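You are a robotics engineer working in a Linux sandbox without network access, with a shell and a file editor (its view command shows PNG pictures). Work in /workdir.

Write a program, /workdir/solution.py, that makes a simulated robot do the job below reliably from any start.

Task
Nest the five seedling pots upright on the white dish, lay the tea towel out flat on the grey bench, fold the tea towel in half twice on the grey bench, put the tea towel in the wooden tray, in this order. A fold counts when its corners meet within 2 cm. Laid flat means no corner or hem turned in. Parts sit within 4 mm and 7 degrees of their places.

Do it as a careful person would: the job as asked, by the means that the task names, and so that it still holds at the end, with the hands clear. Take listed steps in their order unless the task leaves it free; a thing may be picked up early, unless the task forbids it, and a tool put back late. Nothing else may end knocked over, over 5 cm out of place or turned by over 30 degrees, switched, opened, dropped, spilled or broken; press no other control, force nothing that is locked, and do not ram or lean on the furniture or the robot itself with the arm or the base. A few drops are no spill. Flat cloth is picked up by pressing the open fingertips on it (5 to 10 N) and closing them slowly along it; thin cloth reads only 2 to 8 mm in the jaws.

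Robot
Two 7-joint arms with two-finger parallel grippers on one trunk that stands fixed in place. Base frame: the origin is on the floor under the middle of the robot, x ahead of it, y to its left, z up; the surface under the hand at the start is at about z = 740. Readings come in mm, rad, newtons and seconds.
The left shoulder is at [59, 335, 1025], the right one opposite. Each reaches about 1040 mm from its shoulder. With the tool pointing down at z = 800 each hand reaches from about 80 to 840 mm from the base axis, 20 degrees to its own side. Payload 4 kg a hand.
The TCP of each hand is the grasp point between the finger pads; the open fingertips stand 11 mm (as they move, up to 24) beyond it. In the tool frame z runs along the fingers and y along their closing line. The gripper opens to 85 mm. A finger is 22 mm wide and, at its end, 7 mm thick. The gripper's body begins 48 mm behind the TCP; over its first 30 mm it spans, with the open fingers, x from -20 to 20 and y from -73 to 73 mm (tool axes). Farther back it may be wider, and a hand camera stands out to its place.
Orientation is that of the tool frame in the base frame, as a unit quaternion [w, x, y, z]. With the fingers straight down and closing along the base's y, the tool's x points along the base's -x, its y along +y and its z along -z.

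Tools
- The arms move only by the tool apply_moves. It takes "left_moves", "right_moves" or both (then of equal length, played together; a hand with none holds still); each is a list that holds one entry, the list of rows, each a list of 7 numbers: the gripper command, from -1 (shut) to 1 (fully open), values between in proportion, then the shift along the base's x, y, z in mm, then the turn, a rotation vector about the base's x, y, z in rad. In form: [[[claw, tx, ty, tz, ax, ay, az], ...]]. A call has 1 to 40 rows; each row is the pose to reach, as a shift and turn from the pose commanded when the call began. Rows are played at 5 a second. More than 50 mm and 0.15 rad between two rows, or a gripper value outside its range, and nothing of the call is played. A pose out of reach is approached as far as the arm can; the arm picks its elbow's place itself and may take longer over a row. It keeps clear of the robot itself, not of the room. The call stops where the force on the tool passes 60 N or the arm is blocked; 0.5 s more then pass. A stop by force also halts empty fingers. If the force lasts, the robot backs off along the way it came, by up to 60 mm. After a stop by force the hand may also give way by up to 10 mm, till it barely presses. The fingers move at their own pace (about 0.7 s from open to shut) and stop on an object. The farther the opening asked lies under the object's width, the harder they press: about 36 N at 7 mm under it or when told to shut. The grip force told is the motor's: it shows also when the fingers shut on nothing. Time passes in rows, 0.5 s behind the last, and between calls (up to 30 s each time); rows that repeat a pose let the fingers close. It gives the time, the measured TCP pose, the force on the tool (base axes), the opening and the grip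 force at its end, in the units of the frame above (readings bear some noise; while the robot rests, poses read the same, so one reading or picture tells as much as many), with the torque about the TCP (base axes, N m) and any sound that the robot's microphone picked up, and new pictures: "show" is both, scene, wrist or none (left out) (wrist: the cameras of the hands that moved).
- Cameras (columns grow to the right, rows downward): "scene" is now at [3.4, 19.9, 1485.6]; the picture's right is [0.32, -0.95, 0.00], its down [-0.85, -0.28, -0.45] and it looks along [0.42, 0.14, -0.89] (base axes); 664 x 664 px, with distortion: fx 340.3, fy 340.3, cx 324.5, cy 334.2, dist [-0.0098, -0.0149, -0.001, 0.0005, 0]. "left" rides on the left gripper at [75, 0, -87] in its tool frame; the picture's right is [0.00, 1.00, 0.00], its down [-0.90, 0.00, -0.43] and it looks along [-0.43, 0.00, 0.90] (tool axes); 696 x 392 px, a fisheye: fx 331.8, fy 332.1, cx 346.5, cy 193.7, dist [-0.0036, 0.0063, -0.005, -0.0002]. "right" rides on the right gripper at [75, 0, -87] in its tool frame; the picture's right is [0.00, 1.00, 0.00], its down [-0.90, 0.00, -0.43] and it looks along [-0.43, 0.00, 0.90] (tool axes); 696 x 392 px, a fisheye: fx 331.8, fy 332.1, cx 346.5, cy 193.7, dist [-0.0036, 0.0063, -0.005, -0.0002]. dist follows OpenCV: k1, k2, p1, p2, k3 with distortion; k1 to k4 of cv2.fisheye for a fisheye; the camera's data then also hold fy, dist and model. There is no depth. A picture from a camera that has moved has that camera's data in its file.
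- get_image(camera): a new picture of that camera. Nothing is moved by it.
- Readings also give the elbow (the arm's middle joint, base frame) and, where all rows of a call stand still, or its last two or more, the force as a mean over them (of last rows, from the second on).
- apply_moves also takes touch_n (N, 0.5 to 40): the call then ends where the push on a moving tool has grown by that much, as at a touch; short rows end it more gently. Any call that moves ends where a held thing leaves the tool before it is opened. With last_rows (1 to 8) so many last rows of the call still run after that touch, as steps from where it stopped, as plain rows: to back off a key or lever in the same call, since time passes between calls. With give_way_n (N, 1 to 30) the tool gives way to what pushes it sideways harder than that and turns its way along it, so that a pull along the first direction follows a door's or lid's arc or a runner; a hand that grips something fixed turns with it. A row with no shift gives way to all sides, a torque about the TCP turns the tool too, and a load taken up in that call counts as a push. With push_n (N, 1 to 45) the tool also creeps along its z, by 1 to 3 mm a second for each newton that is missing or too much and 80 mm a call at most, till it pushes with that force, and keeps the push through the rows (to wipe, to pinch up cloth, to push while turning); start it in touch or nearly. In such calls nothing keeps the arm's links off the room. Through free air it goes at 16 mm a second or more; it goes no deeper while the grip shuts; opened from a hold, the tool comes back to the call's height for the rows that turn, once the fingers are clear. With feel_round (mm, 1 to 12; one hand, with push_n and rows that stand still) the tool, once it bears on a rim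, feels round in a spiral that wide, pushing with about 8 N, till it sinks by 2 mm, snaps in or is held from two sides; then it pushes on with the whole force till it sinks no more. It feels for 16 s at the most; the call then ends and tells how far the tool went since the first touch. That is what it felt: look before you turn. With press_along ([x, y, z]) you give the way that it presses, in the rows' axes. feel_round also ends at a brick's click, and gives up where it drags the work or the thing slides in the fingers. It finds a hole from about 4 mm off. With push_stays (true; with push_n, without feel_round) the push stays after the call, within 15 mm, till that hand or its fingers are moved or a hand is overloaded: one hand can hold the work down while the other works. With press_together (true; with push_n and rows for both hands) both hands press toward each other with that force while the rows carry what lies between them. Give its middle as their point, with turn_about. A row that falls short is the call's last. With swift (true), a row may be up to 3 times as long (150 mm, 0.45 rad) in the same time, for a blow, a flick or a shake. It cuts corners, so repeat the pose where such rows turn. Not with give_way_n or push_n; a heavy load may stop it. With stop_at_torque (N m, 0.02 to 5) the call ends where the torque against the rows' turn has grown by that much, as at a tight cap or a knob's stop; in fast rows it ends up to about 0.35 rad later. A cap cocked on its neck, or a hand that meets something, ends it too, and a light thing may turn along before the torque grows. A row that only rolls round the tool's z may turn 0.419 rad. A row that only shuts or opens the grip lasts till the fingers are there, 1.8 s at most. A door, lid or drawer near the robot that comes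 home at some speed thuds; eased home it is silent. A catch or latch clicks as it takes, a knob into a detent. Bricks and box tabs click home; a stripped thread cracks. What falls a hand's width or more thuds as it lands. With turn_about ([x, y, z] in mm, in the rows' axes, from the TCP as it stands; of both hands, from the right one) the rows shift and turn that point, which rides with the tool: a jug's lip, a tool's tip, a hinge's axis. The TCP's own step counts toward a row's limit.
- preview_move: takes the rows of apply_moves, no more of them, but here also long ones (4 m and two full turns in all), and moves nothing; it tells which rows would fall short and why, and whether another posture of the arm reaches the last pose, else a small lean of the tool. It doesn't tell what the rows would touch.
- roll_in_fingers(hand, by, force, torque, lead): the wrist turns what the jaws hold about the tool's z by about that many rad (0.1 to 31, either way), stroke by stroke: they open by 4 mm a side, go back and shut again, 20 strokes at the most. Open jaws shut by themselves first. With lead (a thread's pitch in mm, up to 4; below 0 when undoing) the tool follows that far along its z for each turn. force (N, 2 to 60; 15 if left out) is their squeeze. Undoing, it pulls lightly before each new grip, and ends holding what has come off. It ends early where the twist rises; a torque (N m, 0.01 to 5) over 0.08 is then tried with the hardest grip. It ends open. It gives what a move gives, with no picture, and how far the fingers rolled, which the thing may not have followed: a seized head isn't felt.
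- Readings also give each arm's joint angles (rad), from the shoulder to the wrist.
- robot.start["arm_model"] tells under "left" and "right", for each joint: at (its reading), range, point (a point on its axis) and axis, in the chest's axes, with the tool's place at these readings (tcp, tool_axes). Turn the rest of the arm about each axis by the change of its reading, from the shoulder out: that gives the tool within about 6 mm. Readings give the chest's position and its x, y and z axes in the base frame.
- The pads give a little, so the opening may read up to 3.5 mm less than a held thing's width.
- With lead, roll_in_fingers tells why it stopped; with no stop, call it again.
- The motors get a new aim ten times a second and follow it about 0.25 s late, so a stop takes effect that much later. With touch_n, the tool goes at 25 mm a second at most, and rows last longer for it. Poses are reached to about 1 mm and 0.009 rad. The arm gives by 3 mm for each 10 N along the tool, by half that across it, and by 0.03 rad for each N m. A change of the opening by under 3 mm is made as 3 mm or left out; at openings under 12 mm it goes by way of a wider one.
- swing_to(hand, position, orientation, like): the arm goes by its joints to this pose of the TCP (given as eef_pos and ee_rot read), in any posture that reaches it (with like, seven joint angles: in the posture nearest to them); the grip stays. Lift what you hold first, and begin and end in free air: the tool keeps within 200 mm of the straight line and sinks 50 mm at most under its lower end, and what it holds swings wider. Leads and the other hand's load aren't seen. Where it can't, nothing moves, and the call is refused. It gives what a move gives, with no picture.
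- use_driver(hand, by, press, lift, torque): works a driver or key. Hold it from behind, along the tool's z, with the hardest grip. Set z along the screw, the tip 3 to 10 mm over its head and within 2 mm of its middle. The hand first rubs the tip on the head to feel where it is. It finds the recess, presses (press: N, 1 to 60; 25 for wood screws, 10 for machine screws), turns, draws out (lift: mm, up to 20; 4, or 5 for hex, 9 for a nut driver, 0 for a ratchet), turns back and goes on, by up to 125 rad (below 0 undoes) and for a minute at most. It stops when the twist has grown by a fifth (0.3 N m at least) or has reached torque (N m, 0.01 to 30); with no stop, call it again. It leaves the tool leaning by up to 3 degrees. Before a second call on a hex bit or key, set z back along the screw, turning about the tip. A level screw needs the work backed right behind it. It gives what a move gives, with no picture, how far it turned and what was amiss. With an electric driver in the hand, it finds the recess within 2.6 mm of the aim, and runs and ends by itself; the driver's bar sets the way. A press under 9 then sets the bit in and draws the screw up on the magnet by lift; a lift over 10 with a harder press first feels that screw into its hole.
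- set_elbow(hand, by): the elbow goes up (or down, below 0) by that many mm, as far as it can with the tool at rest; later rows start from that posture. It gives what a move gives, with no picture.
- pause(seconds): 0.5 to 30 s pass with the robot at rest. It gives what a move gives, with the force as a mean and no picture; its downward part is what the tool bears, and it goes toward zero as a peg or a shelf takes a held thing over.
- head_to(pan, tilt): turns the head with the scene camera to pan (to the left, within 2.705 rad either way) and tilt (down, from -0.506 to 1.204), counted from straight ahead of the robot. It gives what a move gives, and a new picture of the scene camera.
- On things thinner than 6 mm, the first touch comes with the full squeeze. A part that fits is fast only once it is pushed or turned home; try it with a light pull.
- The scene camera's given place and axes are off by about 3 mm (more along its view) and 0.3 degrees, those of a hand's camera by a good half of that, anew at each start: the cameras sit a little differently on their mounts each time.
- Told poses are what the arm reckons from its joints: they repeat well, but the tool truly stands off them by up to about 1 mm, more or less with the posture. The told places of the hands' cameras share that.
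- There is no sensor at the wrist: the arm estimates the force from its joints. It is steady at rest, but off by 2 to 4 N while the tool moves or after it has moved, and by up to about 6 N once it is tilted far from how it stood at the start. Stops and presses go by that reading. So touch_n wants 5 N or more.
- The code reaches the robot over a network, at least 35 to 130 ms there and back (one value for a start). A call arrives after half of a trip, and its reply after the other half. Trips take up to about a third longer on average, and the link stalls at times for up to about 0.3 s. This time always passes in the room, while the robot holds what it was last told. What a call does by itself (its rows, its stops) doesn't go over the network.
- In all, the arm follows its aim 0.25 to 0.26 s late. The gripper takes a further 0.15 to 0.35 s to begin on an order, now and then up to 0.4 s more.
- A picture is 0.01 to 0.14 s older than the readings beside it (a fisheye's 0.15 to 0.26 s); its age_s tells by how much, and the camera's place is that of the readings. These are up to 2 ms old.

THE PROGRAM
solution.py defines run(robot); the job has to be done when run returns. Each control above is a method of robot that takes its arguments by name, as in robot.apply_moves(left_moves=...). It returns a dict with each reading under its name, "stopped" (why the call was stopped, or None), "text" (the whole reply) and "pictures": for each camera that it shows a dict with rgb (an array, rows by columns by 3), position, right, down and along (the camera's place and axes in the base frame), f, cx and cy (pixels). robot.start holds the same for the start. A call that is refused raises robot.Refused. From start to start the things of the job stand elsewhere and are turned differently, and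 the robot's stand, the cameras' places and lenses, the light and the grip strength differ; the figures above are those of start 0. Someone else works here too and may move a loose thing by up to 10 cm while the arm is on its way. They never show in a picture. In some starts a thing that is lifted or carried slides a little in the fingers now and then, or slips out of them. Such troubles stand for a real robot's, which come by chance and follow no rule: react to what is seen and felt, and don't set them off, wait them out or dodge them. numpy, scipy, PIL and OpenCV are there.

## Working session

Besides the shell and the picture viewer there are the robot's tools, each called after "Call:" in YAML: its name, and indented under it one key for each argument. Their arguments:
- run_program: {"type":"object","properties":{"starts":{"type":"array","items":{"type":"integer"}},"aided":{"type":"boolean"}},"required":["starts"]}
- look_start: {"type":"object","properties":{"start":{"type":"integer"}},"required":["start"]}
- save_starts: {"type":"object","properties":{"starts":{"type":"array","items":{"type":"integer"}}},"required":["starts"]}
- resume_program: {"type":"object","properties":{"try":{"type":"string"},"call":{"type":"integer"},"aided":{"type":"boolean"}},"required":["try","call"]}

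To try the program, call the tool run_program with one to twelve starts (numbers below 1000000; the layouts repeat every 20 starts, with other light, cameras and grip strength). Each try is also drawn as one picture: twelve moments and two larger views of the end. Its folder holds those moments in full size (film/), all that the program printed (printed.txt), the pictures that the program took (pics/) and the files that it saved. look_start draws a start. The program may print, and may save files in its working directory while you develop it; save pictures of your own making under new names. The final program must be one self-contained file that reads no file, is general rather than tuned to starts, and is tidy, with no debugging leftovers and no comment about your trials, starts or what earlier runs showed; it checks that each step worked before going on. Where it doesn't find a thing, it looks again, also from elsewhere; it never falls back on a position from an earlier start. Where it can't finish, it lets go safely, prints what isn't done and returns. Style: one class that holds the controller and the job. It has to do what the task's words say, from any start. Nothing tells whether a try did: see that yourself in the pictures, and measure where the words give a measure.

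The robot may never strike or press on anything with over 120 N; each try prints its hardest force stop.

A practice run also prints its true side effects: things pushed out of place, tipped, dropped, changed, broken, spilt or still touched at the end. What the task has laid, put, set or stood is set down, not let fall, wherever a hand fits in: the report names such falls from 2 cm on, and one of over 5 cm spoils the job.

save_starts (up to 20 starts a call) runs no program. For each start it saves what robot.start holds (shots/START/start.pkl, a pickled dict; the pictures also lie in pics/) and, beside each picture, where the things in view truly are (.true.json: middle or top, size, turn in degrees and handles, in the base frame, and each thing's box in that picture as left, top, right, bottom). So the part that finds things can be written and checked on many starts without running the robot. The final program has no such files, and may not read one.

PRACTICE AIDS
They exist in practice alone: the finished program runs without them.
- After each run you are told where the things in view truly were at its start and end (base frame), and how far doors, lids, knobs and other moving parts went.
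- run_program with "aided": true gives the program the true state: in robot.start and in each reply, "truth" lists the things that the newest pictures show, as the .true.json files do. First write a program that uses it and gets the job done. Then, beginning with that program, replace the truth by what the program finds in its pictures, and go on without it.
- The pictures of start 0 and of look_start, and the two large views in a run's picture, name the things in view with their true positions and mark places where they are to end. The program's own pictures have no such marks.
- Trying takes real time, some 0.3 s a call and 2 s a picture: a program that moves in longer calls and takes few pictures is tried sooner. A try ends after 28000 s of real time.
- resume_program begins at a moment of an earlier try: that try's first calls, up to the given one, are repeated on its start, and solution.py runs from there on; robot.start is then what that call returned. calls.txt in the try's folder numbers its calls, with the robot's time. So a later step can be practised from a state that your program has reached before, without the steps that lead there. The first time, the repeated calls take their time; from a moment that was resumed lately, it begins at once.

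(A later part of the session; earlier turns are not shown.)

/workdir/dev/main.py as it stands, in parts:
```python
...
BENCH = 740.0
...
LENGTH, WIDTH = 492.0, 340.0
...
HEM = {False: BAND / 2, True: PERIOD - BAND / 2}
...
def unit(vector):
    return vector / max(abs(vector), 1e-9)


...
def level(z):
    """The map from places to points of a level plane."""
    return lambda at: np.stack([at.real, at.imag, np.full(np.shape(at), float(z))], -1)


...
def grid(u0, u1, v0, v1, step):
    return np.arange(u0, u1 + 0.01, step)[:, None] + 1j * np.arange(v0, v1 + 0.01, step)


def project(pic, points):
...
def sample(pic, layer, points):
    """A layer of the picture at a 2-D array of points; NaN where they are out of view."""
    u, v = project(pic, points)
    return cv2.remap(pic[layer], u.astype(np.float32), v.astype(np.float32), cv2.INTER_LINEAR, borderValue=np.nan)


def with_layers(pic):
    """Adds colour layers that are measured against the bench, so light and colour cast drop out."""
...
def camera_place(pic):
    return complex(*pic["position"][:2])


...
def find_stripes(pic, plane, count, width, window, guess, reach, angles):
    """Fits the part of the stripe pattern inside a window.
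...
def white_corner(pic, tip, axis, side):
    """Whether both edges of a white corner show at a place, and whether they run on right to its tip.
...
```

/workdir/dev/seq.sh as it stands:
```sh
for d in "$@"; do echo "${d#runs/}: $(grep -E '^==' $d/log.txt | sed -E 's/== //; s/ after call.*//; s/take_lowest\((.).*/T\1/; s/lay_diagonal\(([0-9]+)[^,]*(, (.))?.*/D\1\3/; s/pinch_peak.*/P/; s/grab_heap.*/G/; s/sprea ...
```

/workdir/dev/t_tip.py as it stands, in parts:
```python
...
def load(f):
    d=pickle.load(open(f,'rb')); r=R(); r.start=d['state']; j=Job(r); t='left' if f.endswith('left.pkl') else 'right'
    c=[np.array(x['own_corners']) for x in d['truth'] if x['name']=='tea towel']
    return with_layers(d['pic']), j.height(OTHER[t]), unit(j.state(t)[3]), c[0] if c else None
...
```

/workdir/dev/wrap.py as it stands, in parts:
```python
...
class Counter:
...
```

```bash
cd /workdir; cat > dev/t_blue.py <<'E'
"""Collects corner crops with truth (also raised tips), for judging the tip tests."""
import sys,glob,pickle,os; sys.path.insert(0,'dev')
import numpy as np, cv2
from main import *
from multiprocessing import Pool
def one(f):
    d=pickle.load(open(f,'rb')); t=[t for t in d['truth'] if t['name']=='tea towel']
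    if not t or d['pic']['position'][2]<1040: return []
    c=np.array(t[0]['own_corners']); cc=c[:,0]+1j*c[:,1]
    pic=with_layers(d['pic']); hand='left' if f.endswith('left.pkl') else 'right'; out=[]
    for k in range(4):
        mate={0:3,3:0,1:2,2:1}[k]; opp={0:1,1:0,3:2,2:3}[k]
        if (cc[k].imag>cc[mate].imag)!=(hand=='left') or c[k,2]>775 or c[k,2]<738: continue
        if abs(abs(cc[k]-cc[opp])-492)>55 or abs(abs(cc[k]-cc[mate])-344)>50: continue
        ax=unit(cc[opp]-cc[k]); side=int(np.sign(((cc[mate]-cc[k])/ax).imag)); white=k in(1,2)
        u,v=project(pic,level(742)(np.array([cc[k]-50*ax])))
        if not(10<u[0]<686 and 10<v[0]<382): continue
        window = (-51, 60, *sorted((-30 * side, 70 * side)))
        end,axis,q=find_stripes(pic,level(742),2,side*WIDTH,window,cc[k]+ax*(HEM[white]+5+20j*side-8),33,np.angle(ax)+np.arange(-3,4)*.06)
        if q<0.6: continue
        tip=end-axis*HEM[white]; cells=grid(-25,85,-25,75,1.0); P=level(742)(tip+axis*(cells.real+1j*side*cells.imag))
        w,o=map(bool,white_corner(pic,end-axis*HEM[True],axis,side))
        if not w: o=bool(sample(pic, "blue", level(BENCH + 2)(end + axis * grid(-3, 3, *sorted((4 * side, 14 * side)), 1.0))).mean() > 0.5)
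        e=(cc[k]-tip)/axis
        out.append(dict(f=f,k=k,white=white,tip=tip,got=(w,o),q=q,err=e.real+1j*side*e.imag,z=c[k,2],cam=(camera_place(pic)-tip)/axis,
            **{l:sample(pic,l,P) for l in('light','red','yellow','blue','colour')}))
    return out
if __name__=='__main__':
    fs=sorted(f for f in glob.glob('runs/0*/s*_view_sides_*.pkl'))
    with Pool(2) as p: R=sum(p.map(one,fs),[])
    pickle.dump(R,open('/tmp/blue.pkl','wb'))
    from collections import Counter
    print(len(fs),Counter((r['white'],r['got'],abs(r['err'])>8) for r in R))
    for r in R:
        if abs(r['err'])>8 or r['z']>747: print(r['f'][5:-4],r['k'],r['white'],r['got'],round(r['q'],2),np.round(r['err']),r['z'])
E
time python dev/t_blue.py
```

```text
564 Counter({(True, (True, True), np.False_): 177, (False, (False, True), np.False_): 175, (True, (False, True), np.True_): 11, (False, (False, True), np.True_): 10, (False, (False, False), np.True_): 8, (True, (False, True), np.False_): 4, (True, (True, True), np.True_): 4, (True, (False, False), np.True_): 2, (True, (True, False), np.True_): 2, (False, (True, True), np.True_): 1, (False, (True, True), np.False_): 1})
014_start10/s071_view_sides_740_left 2 True (False, True) 1.0 (11-4j) 741.0
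014_start10/s071_view_sides_740_left 3 False (False, True) 1.0 (-0+24j) 741.0
014_start10/s072_view_sides_740_right 0 False (True, True) 1.0 (-12-1j) 741.0
014_start10/s072_view_sides_740_right 1 True (False, True) 1.0 (2+12j) 742.0
014_start11/s043_view_sides_740_right 0 False (False, True) 1.0 (6+1j) 749.0
014_start13/s072_view_sides_740_left 0 False (False, True) 1.0 (-1-3j) 748.0
014_start15/s056_view_sides_740_right 3 False (False, True) 0.99 (6+5j) 751.0
014_start9/s042_view_sides_740_left 2 True (True, True) 1.0 (5+3j) 750.0
016_start0/s046_view_sides_795_right 0 False (False, True) 0.8 (2-14j) 741.0
016_start0/s053_view_sides_795_right 0 False (False, True) 0.99 (-1+10j) 741.0
016_start11/s084_view_sides_795_right 3 False (False, True) 1.0 (7+6j) 750.0
016_start13/s070_view_sides_795_right 3 False (False, False) 0.91 (17+15j) 741.0
016_start15/s081_view_sides_795_left 3 False (False, False) 0.91 (24+17j) 741.0
016_start15/s082_view_sides_795_right 0 False (False, True) 1.0 (-1-1j) 749.0
016_start15/s088_view_sides_795_left 3 False (False, False) 0.9 (25+19j) 741.0
016_start15/s089_view_sides_795_right 0 False (False, True) 1.0 (-1-1j) 751.0
016_start2/s041_view_sides_795_right 0 False (False, True) 0.88 (1+2j) 749.0
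016_start3/s070_view_sides_795_right 1 True (False, True) 1.0 (24-3j) 741.0
016_start3/s106_view_sides_795_left 1 True (True, True) 1.0 (4+2j) 751.0
016_start3/s107_view_sides_795_right 3 False (False, False) 0.91 (16+14j) 741.0
016_start3/s114_view_sides_795_right 3 False (False, False) 0.93 (15+14j) 741.0
016_start3/s121_view_sides_795_right 3 False (False, False) 0.94 (15+14j) 741.0
016_start4/s088_view_sides_795_right 1 True (False, True) 0.87 (-29+24j) 763.0
016_start8/s059_view_sides_795_right 0 False (False, True) 1.0 5j 749.0
016_start8/s059_view_sides_795_right 1 True (False, True) 1.0 (40+25j) 741.0
016_start9/s043_view_sides_795_left 2 True (True, True) 1.0 (-1+1j) 751.0
016_start9/s050_view_sides_795_left 2 True (True, True) 1.0 (1+4j) 749.0
016_start9/s057_view_sides_795_left 2 True (True, True) 1.0 (1+7j) 748.0
017_start0/s028_view_sides_815_left 3 False (False, True) 0.99 (15+11j) 763.0
017_start10/s024_view_sides_815_left 3 False (False, True) 0.97 (11+9j) 758.0
017_start10/s028_view_sides_815_left 3 False (False, True) 1.0 (3+3j) 752.0
017_start11/s034_view_sides_815_left 2 True (False, True) 0.85 (10-8j) 741.0
017_start12/s025_view_sides_815_left 3 False (False, True) 0.87 (9+6j) 756.0
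017_start15/s025_view_sides_815_left 2 True (False, True) 1.0 (9-1j) 743.0
017_start19/s026_view_sides_815_left 2 True (False, False) 0.81 (-4+9j) 750.0
017_start4/s051_view_sides_815_left 2 True (False, True) 1.0 (10-1j) 742.0
017_start4/s056_view_sides_815_right 1 True (False, True) 0.98 (7+12j) 747.0
017_start9/s025_view_sides_815_left 3 False (False, True) 1.0 (10+9j) 757.0
017_start9/s029_view_sides_815_left 3 False (False, True) 1.0 (8+8j) 759.0
018_start10/s026_view_sides_827_left 3 False (False, True) 1.0 (3+2j) 749.0
018_start10/s028_view_sides_827_left 3 False (False, True) 1.0 (2+2j) 750.0
018_start11/s069_view_sides_827_right 0 False (False, True) 1.0 (3+5j) 748.0
018_start12/s027_view_sides_827_left 3 False (False, True) 1.0 (2+1j) 751.0
018_start12/s029_view_sides_827_left 3 False (False, True) 1.0 (3+1j) 750.0
018_start13/s041_view_sides_827_left 3 False (False, True) 1.0 (4+0j) 753.0
018_start13/s043_view_sides_827_left 3 False (False, True) 1.0 (-0-1j) 752.0
018_start15/s055_view_sides_827_left 3 False (False, True) 1.0 (3+2j) 748.0
018_start15/s056_view_sides_827_right 1 True (True, True) 1.0 (-1-2j) 750.0
018_start15/s057_view_sides_827_left 2 True (True, True) 1.0 (8+3j) 741.0
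018_start15/s058_view_sides_827_right 1 True (True, True) 1.0 (-0-2j) 750.0
018_start2/s063_view_sides_827_right 1 True (False, True) 1.0 (9+15j) 766.0
018_start2/s065_view_sides_827_right 1 True (False, True) 1.0 (6+11j) 762.0
018_start2/s069_view_sides_827_right 0 False (False, True) 1.0 4j 749.0
018_start3/s031_view_sides_827_left 3 False (False, False) 0.88 (8+3j) 741.0
018_start3/s032_view_sides_827_right 1 True (True, True) 1.0 (3-3j) 748.0
018_start3/s033_view_sides_827_left 3 False (False, False) 0.87 (8+3j) 741.0
018_start3/s037_view_sides_827_left 3 False (False, True) 1.0 (4+2j) 749.0
018_start3/s039_view_sides_827_left 3 False (False, True) 1.0 (3+0j) 748.0
018_start8/s031_view_sides_827_left 3 False (False, True) 1.0 (1+0j) 748.0
018_start8/s032_view_sides_827_right 0 False (False, True) 0.97 (5+4j) 750.0
018_start8/s033_view_sides_827_left 3 False (False, True) 1.0 (1+0j) 748.0
019_start13/s042_view_sides_850_left 2 True (True, True) 1.0 (1-5j) 752.0
020_start20/s053_view_sides_847_left 0 False (False, True) 0.72 (2-2j) 751.0
020_start21/s054_view_sides_847_left 1 True (True, True) 1.0 (9+0j) 755.0
020_start25/s034_view_sides_847_right 1 True (True, True) 0.92 (11+18j) 741.0
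020_start25/s038_view_sides_847_right 1 True (False, False) 0.94 (5+23j) 760.0
020_start33/s027_view_sides_847_left 2 True (True, True) 1.0 (5-6j) 741.0
020_start33/s027_view_sides_847_left 3 False (False, True) 1.0 (1+3j) 754.0
021_start42/s043_view_sides_870_left 1 True (True, False) 1.0 (18+17j) 741.0
021_start42/s044_view_sides_870_right 2 True (True, True) 1.0 (1+1j) 748.0
021_start42/s047_view_sides_870_left 1 True (True, False) 1.0 (18+18j) 741.0
021_start49/s034_view_sides_870_right 3 False (False, True) 0.99 (4+1j) 755.0
021_start50/s072_view_sides_870_left 1 True (True, True) 1.0 (6+5j) 751.0
021_start50/s073_view_sides_870_right 3 False (False, True) 1.0 (4+3j) 755.0
021_start52/s044_view_sides_870_left 3 False (False, True) 1.0 (2-1j) 749.0
021_start53/s056_view_sides_870_left 3 False (False, True) 0.98 (21+7j) 754.0
real	0m8.627s
user	0m10.344s
sys	0m1.266s
```

```bash
cd /workdir; cat > dev/t_blue2.py <<'E'
import pickle,numpy as np,cv2
R=pickle.load(open('/tmp/blue.pkl','rb'))
S=[r for r in R if not r['white'] and (abs(r['err'])>6 or r['z']>750)]
S.sort(key=lambda r:-abs(r['err']))
S=S[:27]+[r for r in R if not r['white'] and abs(r['err'])<3 and r['z']<743][::17][:9]
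ims=[]
for r in S:
    im=np.clip(np.nan_to_num(r['colour'])*1.1,0,255).astype(np.uint8)[10:70,10:70,::-1]
    im=cv2.resize(im,None,fx=2.6,fy=2.6,interpolation=cv2.INTER_CUBIC)
    p=lambda z:(int((z.imag+15.5)*2.6),int((z.real+15.5)*2.6))
    cv2.circle(im,p(0j),2,(0,200,0),-1); cv2.circle(im,p(r['err']),2,(0,0,255),-1)
    cv2.putText(im,f"{r['f'].split('/')[1][1:3]}.{r['f'].split('start')[1][:2]} z{r['z']-741:.0f} {int(r['got'][1])}",(2,150),0,0.45,(0,0,200),1); ims.append(im)
while len(ims)%9: ims.append(ims[0]*0)
cv2.imwrite('/tmp/a.png',np.vstack([np.hstack(ims[i:i+9]) for i in range(0,len(ims),9)]))
E
python dev/t_blue2.py
```

```text
(no output)
```

View /tmp/a.png

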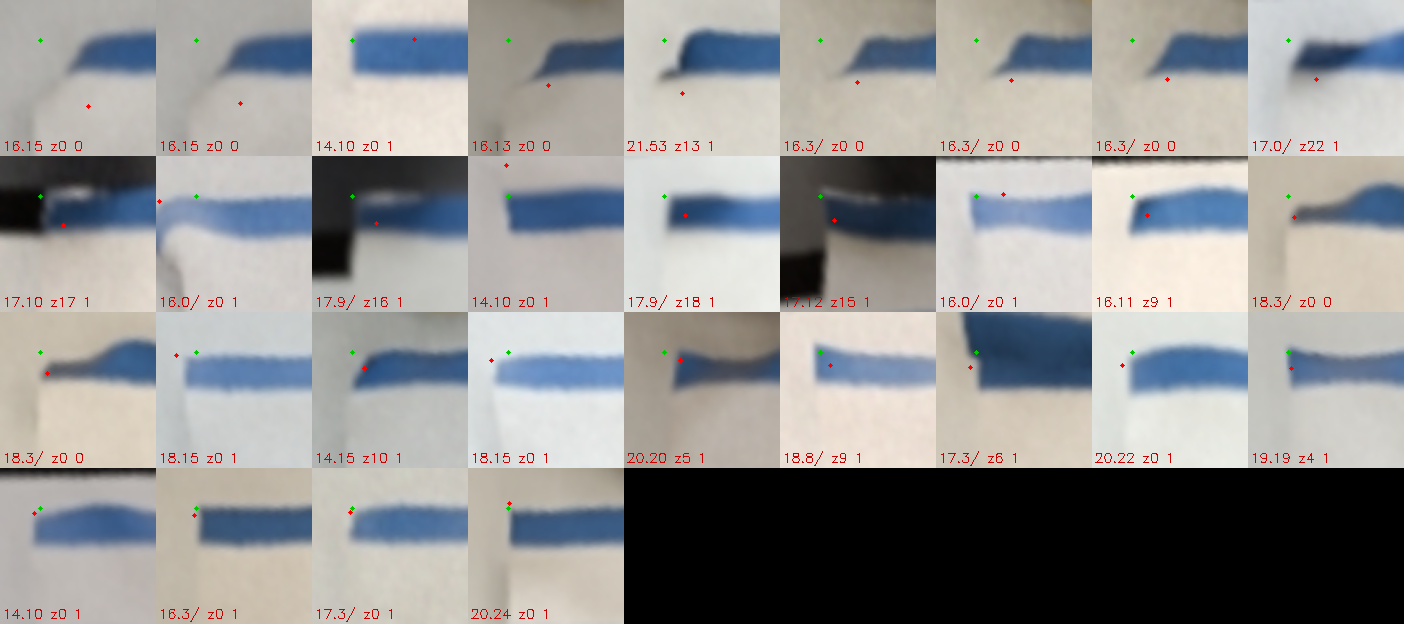

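```bash
cd /workdir; cat > dev/t_blue3.py <<'E'
import pickle,numpy as np,cv2
R=pickle.load(open('/tmp/blue.pkl','rb'))
rows=[]
for r in R:
    if r['white']: continue
    b=np.nan_to_num(r['blue'])>0.5   # index 25 = tip
    # stripe 1 along 0..13 ; stripe 2 49..62 ; side from -10 to 25
    def short(a0,a1): return (~b[25+a0:25+a1,15:50]).sum(1).mean()-10
    e1=short(3,8); e2=short(53,59)
    rows.append((e1-e2,e1,e2,r))
rows.sort(key=lambda x:-x[0])
for d,e1,e2,r in rows[:42]: print(f"{d:5.1f} {e1:5.1f} {e2:5.1f}",r['f'][5:22],np.round(r['err']),r['z']-741,r['got'],round(r['q'],2))
print(len(rows), np.percentile([x[0] for x in rows],[1,5,25,50,75]))
E
python dev/t_blue3.py
```

```text
 20.0  19.0  -1.0 018_start3/s031_v (8+3j) 0.0 (False, False) 0.88
 19.6  18.6  -1.0 018_start3/s033_v (8+3j) 0.0 (False, False) 0.87
 18.8  16.8  -2.0 016_start13/s070_ (17+15j) 0.0 (False, False) 0.91
 17.8  16.8  -1.0 016_start15/s088_ (25+19j) 0.0 (False, False) 0.9
 17.3  15.8  -1.5 016_start15/s081_ (24+17j) 0.0 (False, False) 0.91
 17.0  16.0  -1.0 016_start3/s107_v (16+14j) 0.0 (False, False) 0.91
 15.9  14.2  -1.7 016_start3/s114_v (15+14j) 0.0 (False, False) 0.93
 15.0  13.2  -1.8 016_start3/s121_v (15+14j) 0.0 (False, False) 0.94
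 11.4   9.4  -2.0 020_start20/s058_ (3+6j) 5.0 (False, True) 0.9
 10.2  11.2   1.0 019_start12/s034_ (3-1j) 5.0 (False, True) 0.92
  8.4   7.6  -0.8 020_start20/s057_ (2+2j) 0.0 (False, True) 0.93
  8.4   7.4  -1.0 020_start25/s041_ (3+2j) 0.0 (False, True) 0.98
  8.4   7.4  -1.0 021_start53/s056_ (21+7j) 13.0 (False, True) 0.98
  7.2   6.2  -1.0 017_start0/s028_v (15+11j) 22.0 (False, True) 0.99
  7.0   9.0   2.0 017_start9/s030_v (1-4j) 0.0 (False, True) 0.96
  6.0   5.2  -0.8 014_start15/s056_ (6+5j) 10.0 (False, True) 0.99
  6.0   9.0   3.0 017_start12/s030_ (2-1j) 0.0 (False, True) 0.75
  5.8   4.8  -1.0 020_start21/s055_ (-2+3j) 1.0 (False, True) 0.96
  5.4   6.4   1.0 020_start20/s049_ (1+1j) 0.0 (False, True) 0.94
  5.3   4.8  -0.5 021_start42/s048_ (4+4j) 0.0 (False, True) 0.99
  4.8   5.0   0.2 017_start9/s025_v (10+9j) 16.0 (False, True) 1.0
  4.2   3.4  -0.8 014_start0/s067_v (4+1j) 0.0 (False, True) 1.0
  4.2   6.0   1.8 017_start13/s067_ (1+4j) 0.0 (False, True) 0.94
  3.9   3.4  -0.5 014_start17/s042_ (-3+2j) 0.0 (False, True) 1.0
  3.6   3.6   0.0 018_start12/s028_ (1+1j) 0.0 (False, True) 1.0
  3.6   4.6   1.0 020_start23/s060_ (2-1j) 0.0 (False, True) 1.0
  3.5   3.2  -0.3 017_start9/s029_v (8+8j) 18.0 (False, True) 1.0
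  3.4   3.4   0.0 020_start25/s038_ (1-0j) 0.0 (False, True) 1.0
  3.2   3.4   0.2 018_start12/s030_ 1j 0.0 (False, True) 1.0
  3.2   3.2   0.0 019_start10/s029_ (-1+3j) 0.0 (False, True) 1.0
  3.1   2.6  -0.5 016_start3/s120_v (3-1j) 0.0 (False, True) 1.0
  3.0   2.0  -1.0 016_start0/s052_v (1-1j) 0.0 (False, True) 1.0
  2.9   2.6  -0.3 019_start9/s032_v (1+5j) 0.0 (False, True) 1.0
  2.8   2.8   0.0 018_start9/s030_v (1+4j) 0.0 (False, True) 1.0
  2.7   2.0  -0.7 018_start11/s069_ (3+5j) 7.0 (False, True) 1.0
  2.6   2.6   0.0 018_start2/s069_v 4j 8.0 (False, True) 1.0
  2.6   2.6   0.0 019_start12/s033_ (-1+1j) 0.0 (False, True) 1.0
  2.4   2.6   0.2 017_start10/s024_ (11+9j) 17.0 (False, True) 0.97
  2.4   4.6   2.2 017_start12/s025_ (9+6j) 15.0 (False, True) 0.87
  2.4   2.4   0.0 016_start0/s059_v (4-4j) 0.0 (False, True) 0.99
  2.4   2.4   0.0 018_start9/s028_v (1+5j) 0.0 (False, True) 1.0
  2.4   2.4   0.0 019_start19/s048_ (-1+2j) 0.0 (False, True) 1.0
195 [-4.27933333 -2.63       -0.55        0.6         2.        ]
```

```bash
cd /workdir; grep -E "^RES|^SHUT|^CHECK False" runs/021_start*/log.txt | cut -c10-230; grep -E "^RES" runs/020_start*/log.txt | cut -c10-230
```

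```text
start43/log.txt:RES1 white False (2.0+1.0j, 2.0+2.0j) top (535.0+61.0j, 533.0+405.0j) pinch off 0.25
start43/log.txt:SHUT0 35 3.6 moved (-15.0-3.0j, -14.0-2.0j, -14.0+2.0j, -16.0+2.0j)
start43/log.txt:SHUT1 35 2.4 moved (-6.0-20.0j, -11.0-8.0j, -12.0+8.0j, -8.0+18.0j)
start43/log.txt:CHECK False the corners of the second fold do not meet quality 0.89 end 528.2+285.5j left (41.5, 14.5) right (2.50, 0.50)
start43/log.txt:RES2 35 1.0 spread 139.4 (0.0+0.0j, -112.0+83.0j, -60.0-32.0j, -11.0+0.0j) z [741. 741. 741. 741.] corner 118.0+86.0j crease 4.8-85.3j <1.4
start43/log.txt:SHUT 64 8 3.6 4.3 moved (-5.00, 0.00, -1.00, -1.00)
start43/log.txt:CHECK False the corners of the second fold do not meet quality 0.89 end 543.9-95.5j left (42.5, 1.50) right (-1.50, -4.50)
start43/log.txt:RES3 35 1.0 spread 163.1 (0.0+0.0j, -140.2+83.3j, -109.7+73.4j, -26.0+4.9j) z [747. 766. 775. 752.] corner 120.7+69.6j crease -5.3-91.0j <0.4
start44/log.txt:RES1 white True (0.0-7.0j, 2.0-6.0j) top (536.0+55.0j, 535.0+403.0j) pinch off 0.75
start44/log.txt:SHUT0 35 3.2 moved (-22.0-3.0j, -22.0-3.0j, -22.0+5.0j, -22.0+5.0j)
start44/log.txt:SHUT1 35 2.8 moved (-12.0-19.0j, -12.0-20.0j, -12.0+18.0j, -9.0+24.0j)
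start44/log.txt:CHECK False the corners of the second fold do not meet quality 0.86 end 486.6+282.0j left (25.5, 45.5) right (-2.50, 0.50)
start44/log.txt:RES2 35 1.0 spread 129.8 (0.0+0.0j, -91.0+68.0j, -110.0-53.0j, 12.0-11.0j) z [745. 743. 741. 741.] corner 112.0+84.2j crease 0.6-87.6j <0.1
start44/log.txt:SHUT 64 8 6.0 7.6 moved (-2.00, 4.00, 1.00, -7.00)
start44/log.txt:CHECK False the corners of the second fold do not meet quality 0.73 end 503.1-170.0j left (45.5, 45.5) right (-5.50, 1.50)
start44/log.txt:RES3 35 1.0 spread 170.4 (0.0+0.0j, -135.0+67.4j, -98.0+64.0j, 11.9-18.9j) z [749. 801. 773. 747.] corner 111.7+69.3j crease -8.3-91.8j <-2.3
start49/log.txt:RES1 white False (0.0+4.0j, 2.0-1.0j) top (533.0+60.0j, 535.0+403.0j) pinch off -0.25
start49/log.txt:SHUT0 35 2.0 moved (-17.0-2.0j, -16.0-2.0j, -16.0+0.0j, -18.0+1.0j)
start49/log.txt:SHUT1 35 6.0 moved (-6.0-19.0j, -5.0-18.0j, -8.0+16.0j, -10.0+17.0j)
start49/log.txt:RES2 35 1.0 spread 15.1 (0.0+0.0j, -6.0+6.0j, -3.0+4.0j, -4.0-9.0j) z [749. 748. 742. 741.] corner 128.0+81.0j crease -1.3-86.4j <-1.6
start49/log.txt:SHUT 64 8 7.6 4.4 moved (-3.00, 21.0, 21.0, 22.0)
start49/log.txt:RES3 35 1.0 spread 24.0 (0.0+0.0j, -12.0+20.8j, -0.2+18.4j, -1.7+16.0j) z [756. 756. 749. 747.] corner 117.7+72.0j crease -4.7-82.3j <0.6
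start50/log.txt:RES1 white False (0.0+7.0j, 3.0+7.0j) top (530.0+62.0j, 532.0+402.0j) pinch off 0.00
start50/log.txt:SHUT0 35 6.0 moved (-14.0-3.0j, -13.0-4.0j, -18.0-1.0j, -20.0+0.0j)
start50/log.txt:SHUT1 35 3.2 moved (-1.0-22.0j, -1.0-22.0j, -5.0+16.0j, -8.0+16.0j)
start50/log.txt:RES2 35 1.0 spread 36.2 (0.0+0.0j, -3.0-2.0j, 0.0+8.0j, -15.0-25.0j) z [762. 746. 743. 741.] corner 123.0+81.0j crease 4.9-89.1j <-1.1
start50/log.txt:SHUT 64 8 9.7 7.1 moved (3.00, 3.00, 2.00, 2.00)
start50/log.txt:CHECK False the corners of the second fold do not meet quality 0.89 end 512.9-113.4j left (12.5, 11.5) right (-6.50, 4.50)
start50/log.txt:RES3 35 1.0 spread 26.2 (0.0+0.0j, -11.4+10.7j, 9.4+21.5j, 14.4+6.1j) z [767. 751. 749. 747.] corner 115.5+70.5j crease -8.9-81.0j <-5.1
start52/log.txt:RES1 white True (1.0+5.0j, 1.0+2.0j) top (536.0+62.0j, 535.0+407.0j) pinch off -2.75
start52/log.txt:SHUT0 15 2.4 moved (-16.0-2.0j, -16.0-2.0j, -17.0-1.0j, -17.0-1.0j)
start52/log.txt:SHUT1 15 6.5 moved (-4.0-20.0j, -5.0-20.0j, -6.0+16.0j, -7.0+16.0j)
start52/log.txt:RES2 15 1.0 spread 13.0 (0.0+0.0j, -8.0+7.0j, -4.0+4.0j, -8.0-6.0j) z [747. 743. 742. 741.] corner 124.0+81.5j crease -2.7-87.0j <-0.6
start52/log.txt:SHUT 64 8 5.9 4.1 moved (3.00, 11.0, 10.0, 10.0)
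start52/log.txt:RES3 15 1.0 spread 23.9 (0.0+0.0j, -17.1+16.7j, -2.4+13.7j, -8.8+12.0j) z [753. 749. 750. 747.] corner 121.8+74.3j crease -1.9-88.3j <1.5
start53/log.txt:RES1 white True (2.0-1.0j, 19.0+19.0j) top (536.0+57.0j, 535.0+405.0j) pinch off 4.50
start53/log.txt:SHUT0 35 2.0 moved (-22.0-2.0j, -21.0-3.0j, -19.0+1.0j, -20.0+1.0j)
start53/log.txt:SHUT1 35 6.0 moved (-11.0-20.0j, -12.0-19.0j, -12.0+17.0j, -12.0+18.0j)
start53/log.txt:RES2 35 1.0 spread 31.6 (0.0+0.0j, -30.0-10.0j, -12.0+3.0j, -7.0-9.0j) z [744. 745. 743. 741.] corner 123.0+83.2j crease -4.5-87.6j <-0.9
start53/log.txt:SHUT 64 8 5.2 6.0 moved (-1.00, 5.00, 5.00, 5.00)
start53/log.txt:RES3 35 1.0 spread 25.5 (0.0+0.0j, -19.0+17.0j, -16.0+13.0j, -18.6+14.8j) z [747. 748. 748. 747.] corner 123.0+73.8j crease -3.1-83.6j <0.7
start20/log.txt:RES1 white False (75.0+43.0j, 6.0+42.0j) top (522.0+59.0j, 534.0+394.0j) pinch off 20.2
start20/log.txt:RES2 44 1.0 spread 209.7 (0.0+0.0j, -100.0+8.0j, -193.0-82.0j, -14.0-12.0j) z [758. 754. 741. 758.] corner 117.0+80.2j crease 1.0-84.7j <-0.5
start20/log.txt:RES3 44 1.0 spread 153.5 (0.0+0.0j, -136.7+60.9j, -148.8+37.6j, -1.7-3.8j) z [753. 793. 741. 747.] corner 117.7+76.1j crease 46.2-88.4j <-1.7
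start21/log.txt:RES1 white False (1.0+11.0j, 3.0+6.0j) top (533.0+29.0j, 535.0+370.0j) pinch off -1.05
start21/log.txt:RES2 44 1.0 spread 175.3 (0.0+0.0j, -157.0+78.0j, -83.0+0.0j, -7.0-8.0j) z [742. 741. 741. 741.] corner 129.0+84.1j crease 2.9-85.7j <-0.4
start21/log.txt:RES3 44 1.0 spread 182.2 (0.0+0.0j, -156.6+85.4j, -108.9+82.5j, 1.2-5.7j) z [750. 754. 773. 747.] corner 124.9+73.2j crease -3.3-91.2j <-5.9
start22/log.txt:RES1 white True (8.0-9.0j, 56.0+31.0j) top (536.0+60.0j, 533.0+405.0j) pinch off 8.50
start22/log.txt:RES2 36 1.0 spread 199.4 (0.0+0.0j, -194.0+46.0j, -156.0-71.0j, -5.0-1.0j) z [743. 741. 741. 741.] corner 118.0+84.0j crease 3.7-87.6j <0.7
start22/log.txt:RES3 36 1.0 spread 232.6 (0.0+0.0j, -225.9+55.5j, -176.8+48.0j, -43.9+33.2j) z [747. 744. 762. 769.] corner 114.0+75.4j crease 49.3-71.7j <6.1
start23/log.txt:RES1 white True (2.0+6.0j, 1.0+6.0j) top (536.0+62.0j, 535.0+409.0j) pinch off -1.50
start23/log.txt:RES2 44 1.0 spread 107.2 (0.0+0.0j, -86.0+64.0j, -77.0-41.0j, -9.0-1.0j) z [741. 741. 741. 741.] corner 124.0+86.2j crease 2.9-88.3j <0.7
start23/log.txt:RES3 44 1.0 spread 216.7 (0.0+0.0j, -147.0+85.1j, -183.7+109.3j, 2.8-1.1j) z [748. 747. 758. 747.] corner 125.2+71.1j crease -1.7-86.8j <-2.0
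start25/log.txt:RES1 white True (1.0+4.0j, 2.0+3.0j) top (535.0+59.0j, 535.0+405.0j) pinch off 0.25
start25/log.txt:RES2 36 1.0 spread 177.9 (0.0+0.0j, -142.0+98.0j, -129.0-64.0j, 3.0-5.0j) z [742. 744. 741. 741.] corner 124.0+85.8j crease 6.0-87.9j <-0.9
start25/log.txt:RES3 36 1.0 spread 205.7 (0.0+0.0j, -176.1+106.2j, -143.2+46.6j, -66.4+34.2j) z [747. 741. 744. 776.] corner 118.7+72.4j crease -3.7-79.4j <2.1
start33/log.txt:RES1 white True (4.0+5.0j, 2.0+13.0j) top (535.0+61.0j, 534.0+409.0j) pinch off 0.00
start33/log.txt:RES2 44 1.0 spread 138.0 (0.0+0.0j, -127.0+54.0j, -80.0-22.0j, -11.0+2.0j) z [741. 741. 741. 742.] corner 128.0+82.8j crease 7.9-90.4j <-0.7
start33/log.txt:RES3 44 1.0 spread 151.6 (0.0+0.0j, -135.1+68.8j, -112.2+65.2j, -4.5+9.6j) z [749. 748. 746. 748.] corner 113.1+83.1j crease 43.9-78.0j <1.4
```

```bash
cd /workdir; bash dev/seq.sh runs/019_* runs/020_* runs/021_* | cut -c1-260; sed -n 1,60p dev/dry.py
```

```text
019_start0: G Tl Tr D561 P S F1 F2 ST 
019_start10: G Tl Tr D565 P S F1 F2 ST 
019_start11: G Tl Tr D564 P [ the towel's second corner does not show] G Tl Tr D563 P [ the towel's second corner does not show] 
019_start12: G Tl Tr Tl D565 P S F1 F2 ST 
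019_start13: G Tl Tr D557 P S F1 F2 ST 
019_start15: G Tl Tr D548 P [ the towel's second corner does not show] G Tl Tr Tl D564 P S H [ both hems of the towel are out of shape] 
019_start19: G Tl Tr D556 P [ the towel's second corner does not show] G Tl Tr D572 P S F1 F2 ST 
019_start2: G Tl Tr D557 P S F1 F2 ST 
019_start3: G Tl Tr D562 P S F1 F2 ST 
019_start4: G Tl [ the towel slipped out] G Tl Tr Tl D570 P S F1 F2 ST 
019_start8: G Tl Tr Tl D556 P S [ a place is out of reach] G Tl Tr Tl D557 P S H [ both hems of the towel are out of shape] 
019_start9: G Tl Tr D549 P S H S H S F1 F2 ST 
020_start20: G Tl Tr D551 P [ the towel's second corner does not show] G Tl Tr D565 P S H S H S F1 F2 ST 
020_start21: G Tl Tr D574 P [ the towel's second corner does not show] G Tl Tr D557 P S H S H S F1 F2 ST 
020_start22: G Tl Tr D565 P S F1 F2 ST 
020_start23: G Tl [ what the hand held slipped out] G Tl Tr D546 P [ the towel's second corner does not show] G Tl Tr D554 P S F1 F2 ST 
020_start24: G Tl Tr D583 P S H S [ the towel slipped out] G Tl Tr D581 P [ the towel's second corner does not show] 
020_start25: G Tl Tr Tl D555 P S H S H S H S F1 F2 ST 
020_start29: G Tl Tr Tl Tr Tl D556 P S H S [ what the hand held slipped out] 
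020_start30: G Tl Tr Tl Tr D551 P [ the towel's second corner does not show] G Tl Tr D556 P [ the towel's second corner does not show] 
020_start32: G Tl Tr Tl D576 P S H S [ what the hand held slipped out] 
020_start33: G Tl Tr D571 P S F1 F2 ST 
020_start34: G Tl Tr D548 P S H S H S [ what the hand held slipped out] 
020_start37: G Tl Tr D582 P [ the towel's second corner does not show] G Tl Tr Tl D559 P S H S [ the towel slipped out] 
021_start40: G Tl Tr D574l P Tl [ the towel's lowest corner could not be taken] G Tl Tr [ the towel's lowest corner could not be taken] 
021_start41: G Tl Tr Tl D570l P Tl D569r P Tl D581r P Tl D587r P Tl D566r P [ no corner of the towel sticks out] 
021_start42: G Tl Tr D564l P Tl D499r P S H S H S H S [ the towel does not lie flat] 
021_start43: G Tl Tr D581l P Tl D565r P S H [ both hems of the towel are out of shape] G Tl Tr D593l P Tl D608r P S F1 F2 ST 
021_start44: G Tl Tr Tl D582l P Tl D562r P S F1 F2 ST 
021_start48: G Tl Tr Tl D537l P Tl D512r P Tl D538r P S H S H [ both hems of the towel are out of shape] 
021_start49: G Tl Tr D560l P Tl D568r P S F1 F2 ST 
021_start50: G Tl Tr D562l P Tl D560r P Tl [ the towel's lowest corner could not be taken] G Tl Tr D558l P Tl D571r P S F1 F2 ST 
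021_start52: G Tl Tr Tl D537l P Tl D572r P Tl D572r P S F1 F2 ST 
021_start53: G Tl Tr Tl D564l P Tl D603r P S F1 F2 ST 
021_start54: G Tl Tr [ the towel slipped out] G Tl Tr D554l P Tl D565r P Tl D591r P Tl [ the towel slipped out] 
021_start57: G Tl Tr D565l P Tl D555r P Tl D557r P Tl D554r P Tl D572r P [ no corner of the towel sticks out] 
"""Kinematic dry run with stubbed vision: catches Python errors, reach problems and arm clashes."""
import sys,json,pickle,inspect; sys.path.insert(0,'dev')
import numpy as np, main, geo
from main import *
def seg(a,b,c,d):
    t=np.linspace(0,1,12)[:,None]; return np.linalg.norm((a+t*(b-a))[:,None]-(c+t*(d-c))[None],axis=2).min()
class Fake:
    class Refused(Exception): pass
    def __init__(s,S):
        s.start=S; s.q={h:np.array(S[h+'_joint angles']) for h in HANDS}; s.gap={h:85 for h in HANDS}; s.t=0; s.said={}
        s.cmd={h:geo.fk(h,s.q[h])[:2] for h in HANDS}; s.start=dict(S,**s.read())
    def read(s):
        o={'stopped':None,'time_s':s.t}
        for h in HANDS:
            P,R=s.cmd[h]; x,y,z,w=Rotation.from_matrix(R).as_quat()
            o.update({h+'_eef_pos':P,h+'_ee_rot':[w,x,y,z],h+'_finger_gap':max(3,s.gap[h]),h+'_contact_force':[0,0,12],h+'_joint angles':list(s.q[h]),h+'_finger_force':0})
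        return o
    def say(s,kind,v):
        f=[x for x in inspect.stack() if x.function not in ('say','apply_moves','play','move','go','travel','carry','carry_pairs','press','pinch','bear_down','slide','shut','arc')][0]
        k=(f.function,f.lineno,kind); s.said[k]=max(s.said.get(k,-1e9),round(v,2))
    def apply_moves(s,left_moves=None,right_moves=None,**k):
        mv={h:m[0] for h,m in zip(HANDS,(left_moves,right_moves)) if m}
        base=dict(s.cmd); n=len(list(mv.values())[0]); assert n<=40
        for h,m in mv.items():
            m=np.array([[0]*7]+m); assert np.linalg.norm(np.diff(m[:,1:4],axis=0),axis=1).max()<=50
            r=Rotation.from_rotvec(m[:,4:]); assert (r[1:]*r[:-1].inv()).magnitude().max()<=0.15
        for i in range(n):
            for h,m in mv.items():
                p=base[h][0]+m[i][1:4]; r=Rotation.from_rotvec(m[i][4:])*Rotation.from_matrix(base[h][1])
                q=s.q[h].copy(); q[2]*=0.9
                s.q[h],e,er=geo.ik(h,p,r,q,40); s.cmd[h]=p,r.as_matrix(); s.gap[h]=(m[i][0]+1)*42.5
                if e>2 or er>0.02: s.say(h+' short',e+100*er)
            C={}
            for h in HANDS:
                P,R,pts,_=geo.fk(h,s.q[h])
                C[h]=[(pts[1],pts[3],50),(pts[3],pts[5],47),(pts[5],P-R[:,2]*100,47),(P-R[:,2]*100,P+R[:,2]*15,22),(P-R[:,2]*110+R[:,0]*30,P-R[:,2]*100+R[:,0]*80,28),(P-R[:,2]*150,P-R[:,2]*150-R[:,0]*55,28)]
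            N=['upper','fore','wrist','fingers','camera','back']
            d,i1,i2=min((seg(a,b,c,e)-r1-r2,i1,i2) for i1,(a,b,r1) in enumerate(C['left']) for i2,(c,e,r2) in enumerate(C['right']))
            if d<20: s.say(f'clash {N[i1]}/{N[i2]}',-d)
            for h in HANDS:
                d=min(seg(a,b,np.array([3,10,740.]),np.array([3,20,1520.]))-r-50 for a,b,r in C[h])
                if d<0: s.say('trunk',-d)
                if s.stack is not None:
                    d=min(seg(a,b,s.stack-[0,0,100],s.stack)-r-29 for a,b,r in C[h])
                    if d<30: s.say('stack',-d)
        s.t+=n*.2+.5
        return s.read()
    stack=None
    def head_to(s,**k): return s.read()
    def swing_to(s,hand,like,**k):
        P,R=s.cmd[hand]; s.q[hand]=geo.ik(hand,P,Rotation.from_matrix(R),like)[0]; s.say('swing '+hand,1); return s.read()
    def pause(s,**k): return s.read()
    def get_image(s,camera): return s.start
DX,DY=0,0
def go(n):
    S=pickle.load(open(f'shots/{n}/start.pkl','rb'))
    T=json.load(open(f'shots/{n}/pics/000_left.true.json'))['things']+json.load(open(f'shots/{n}/pics/000_scene.true.json'))['things']
    pots=list({complex(*t['centre'][:2]) for t in T if t['name']=='seedling pot'}); dish=[complex(*t['centre'][:2]) for t in T if t['name']=='white dish'][0]
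    main.find_pots=lambda pic,z:list(pots); main.find_dish=lambda *a:(dish,1); main.fit_rim=lambda pic,l,g,z,*a:(g,z,1)
    def fs(pic,plane,count,width,window,guess,reach,angles):
```

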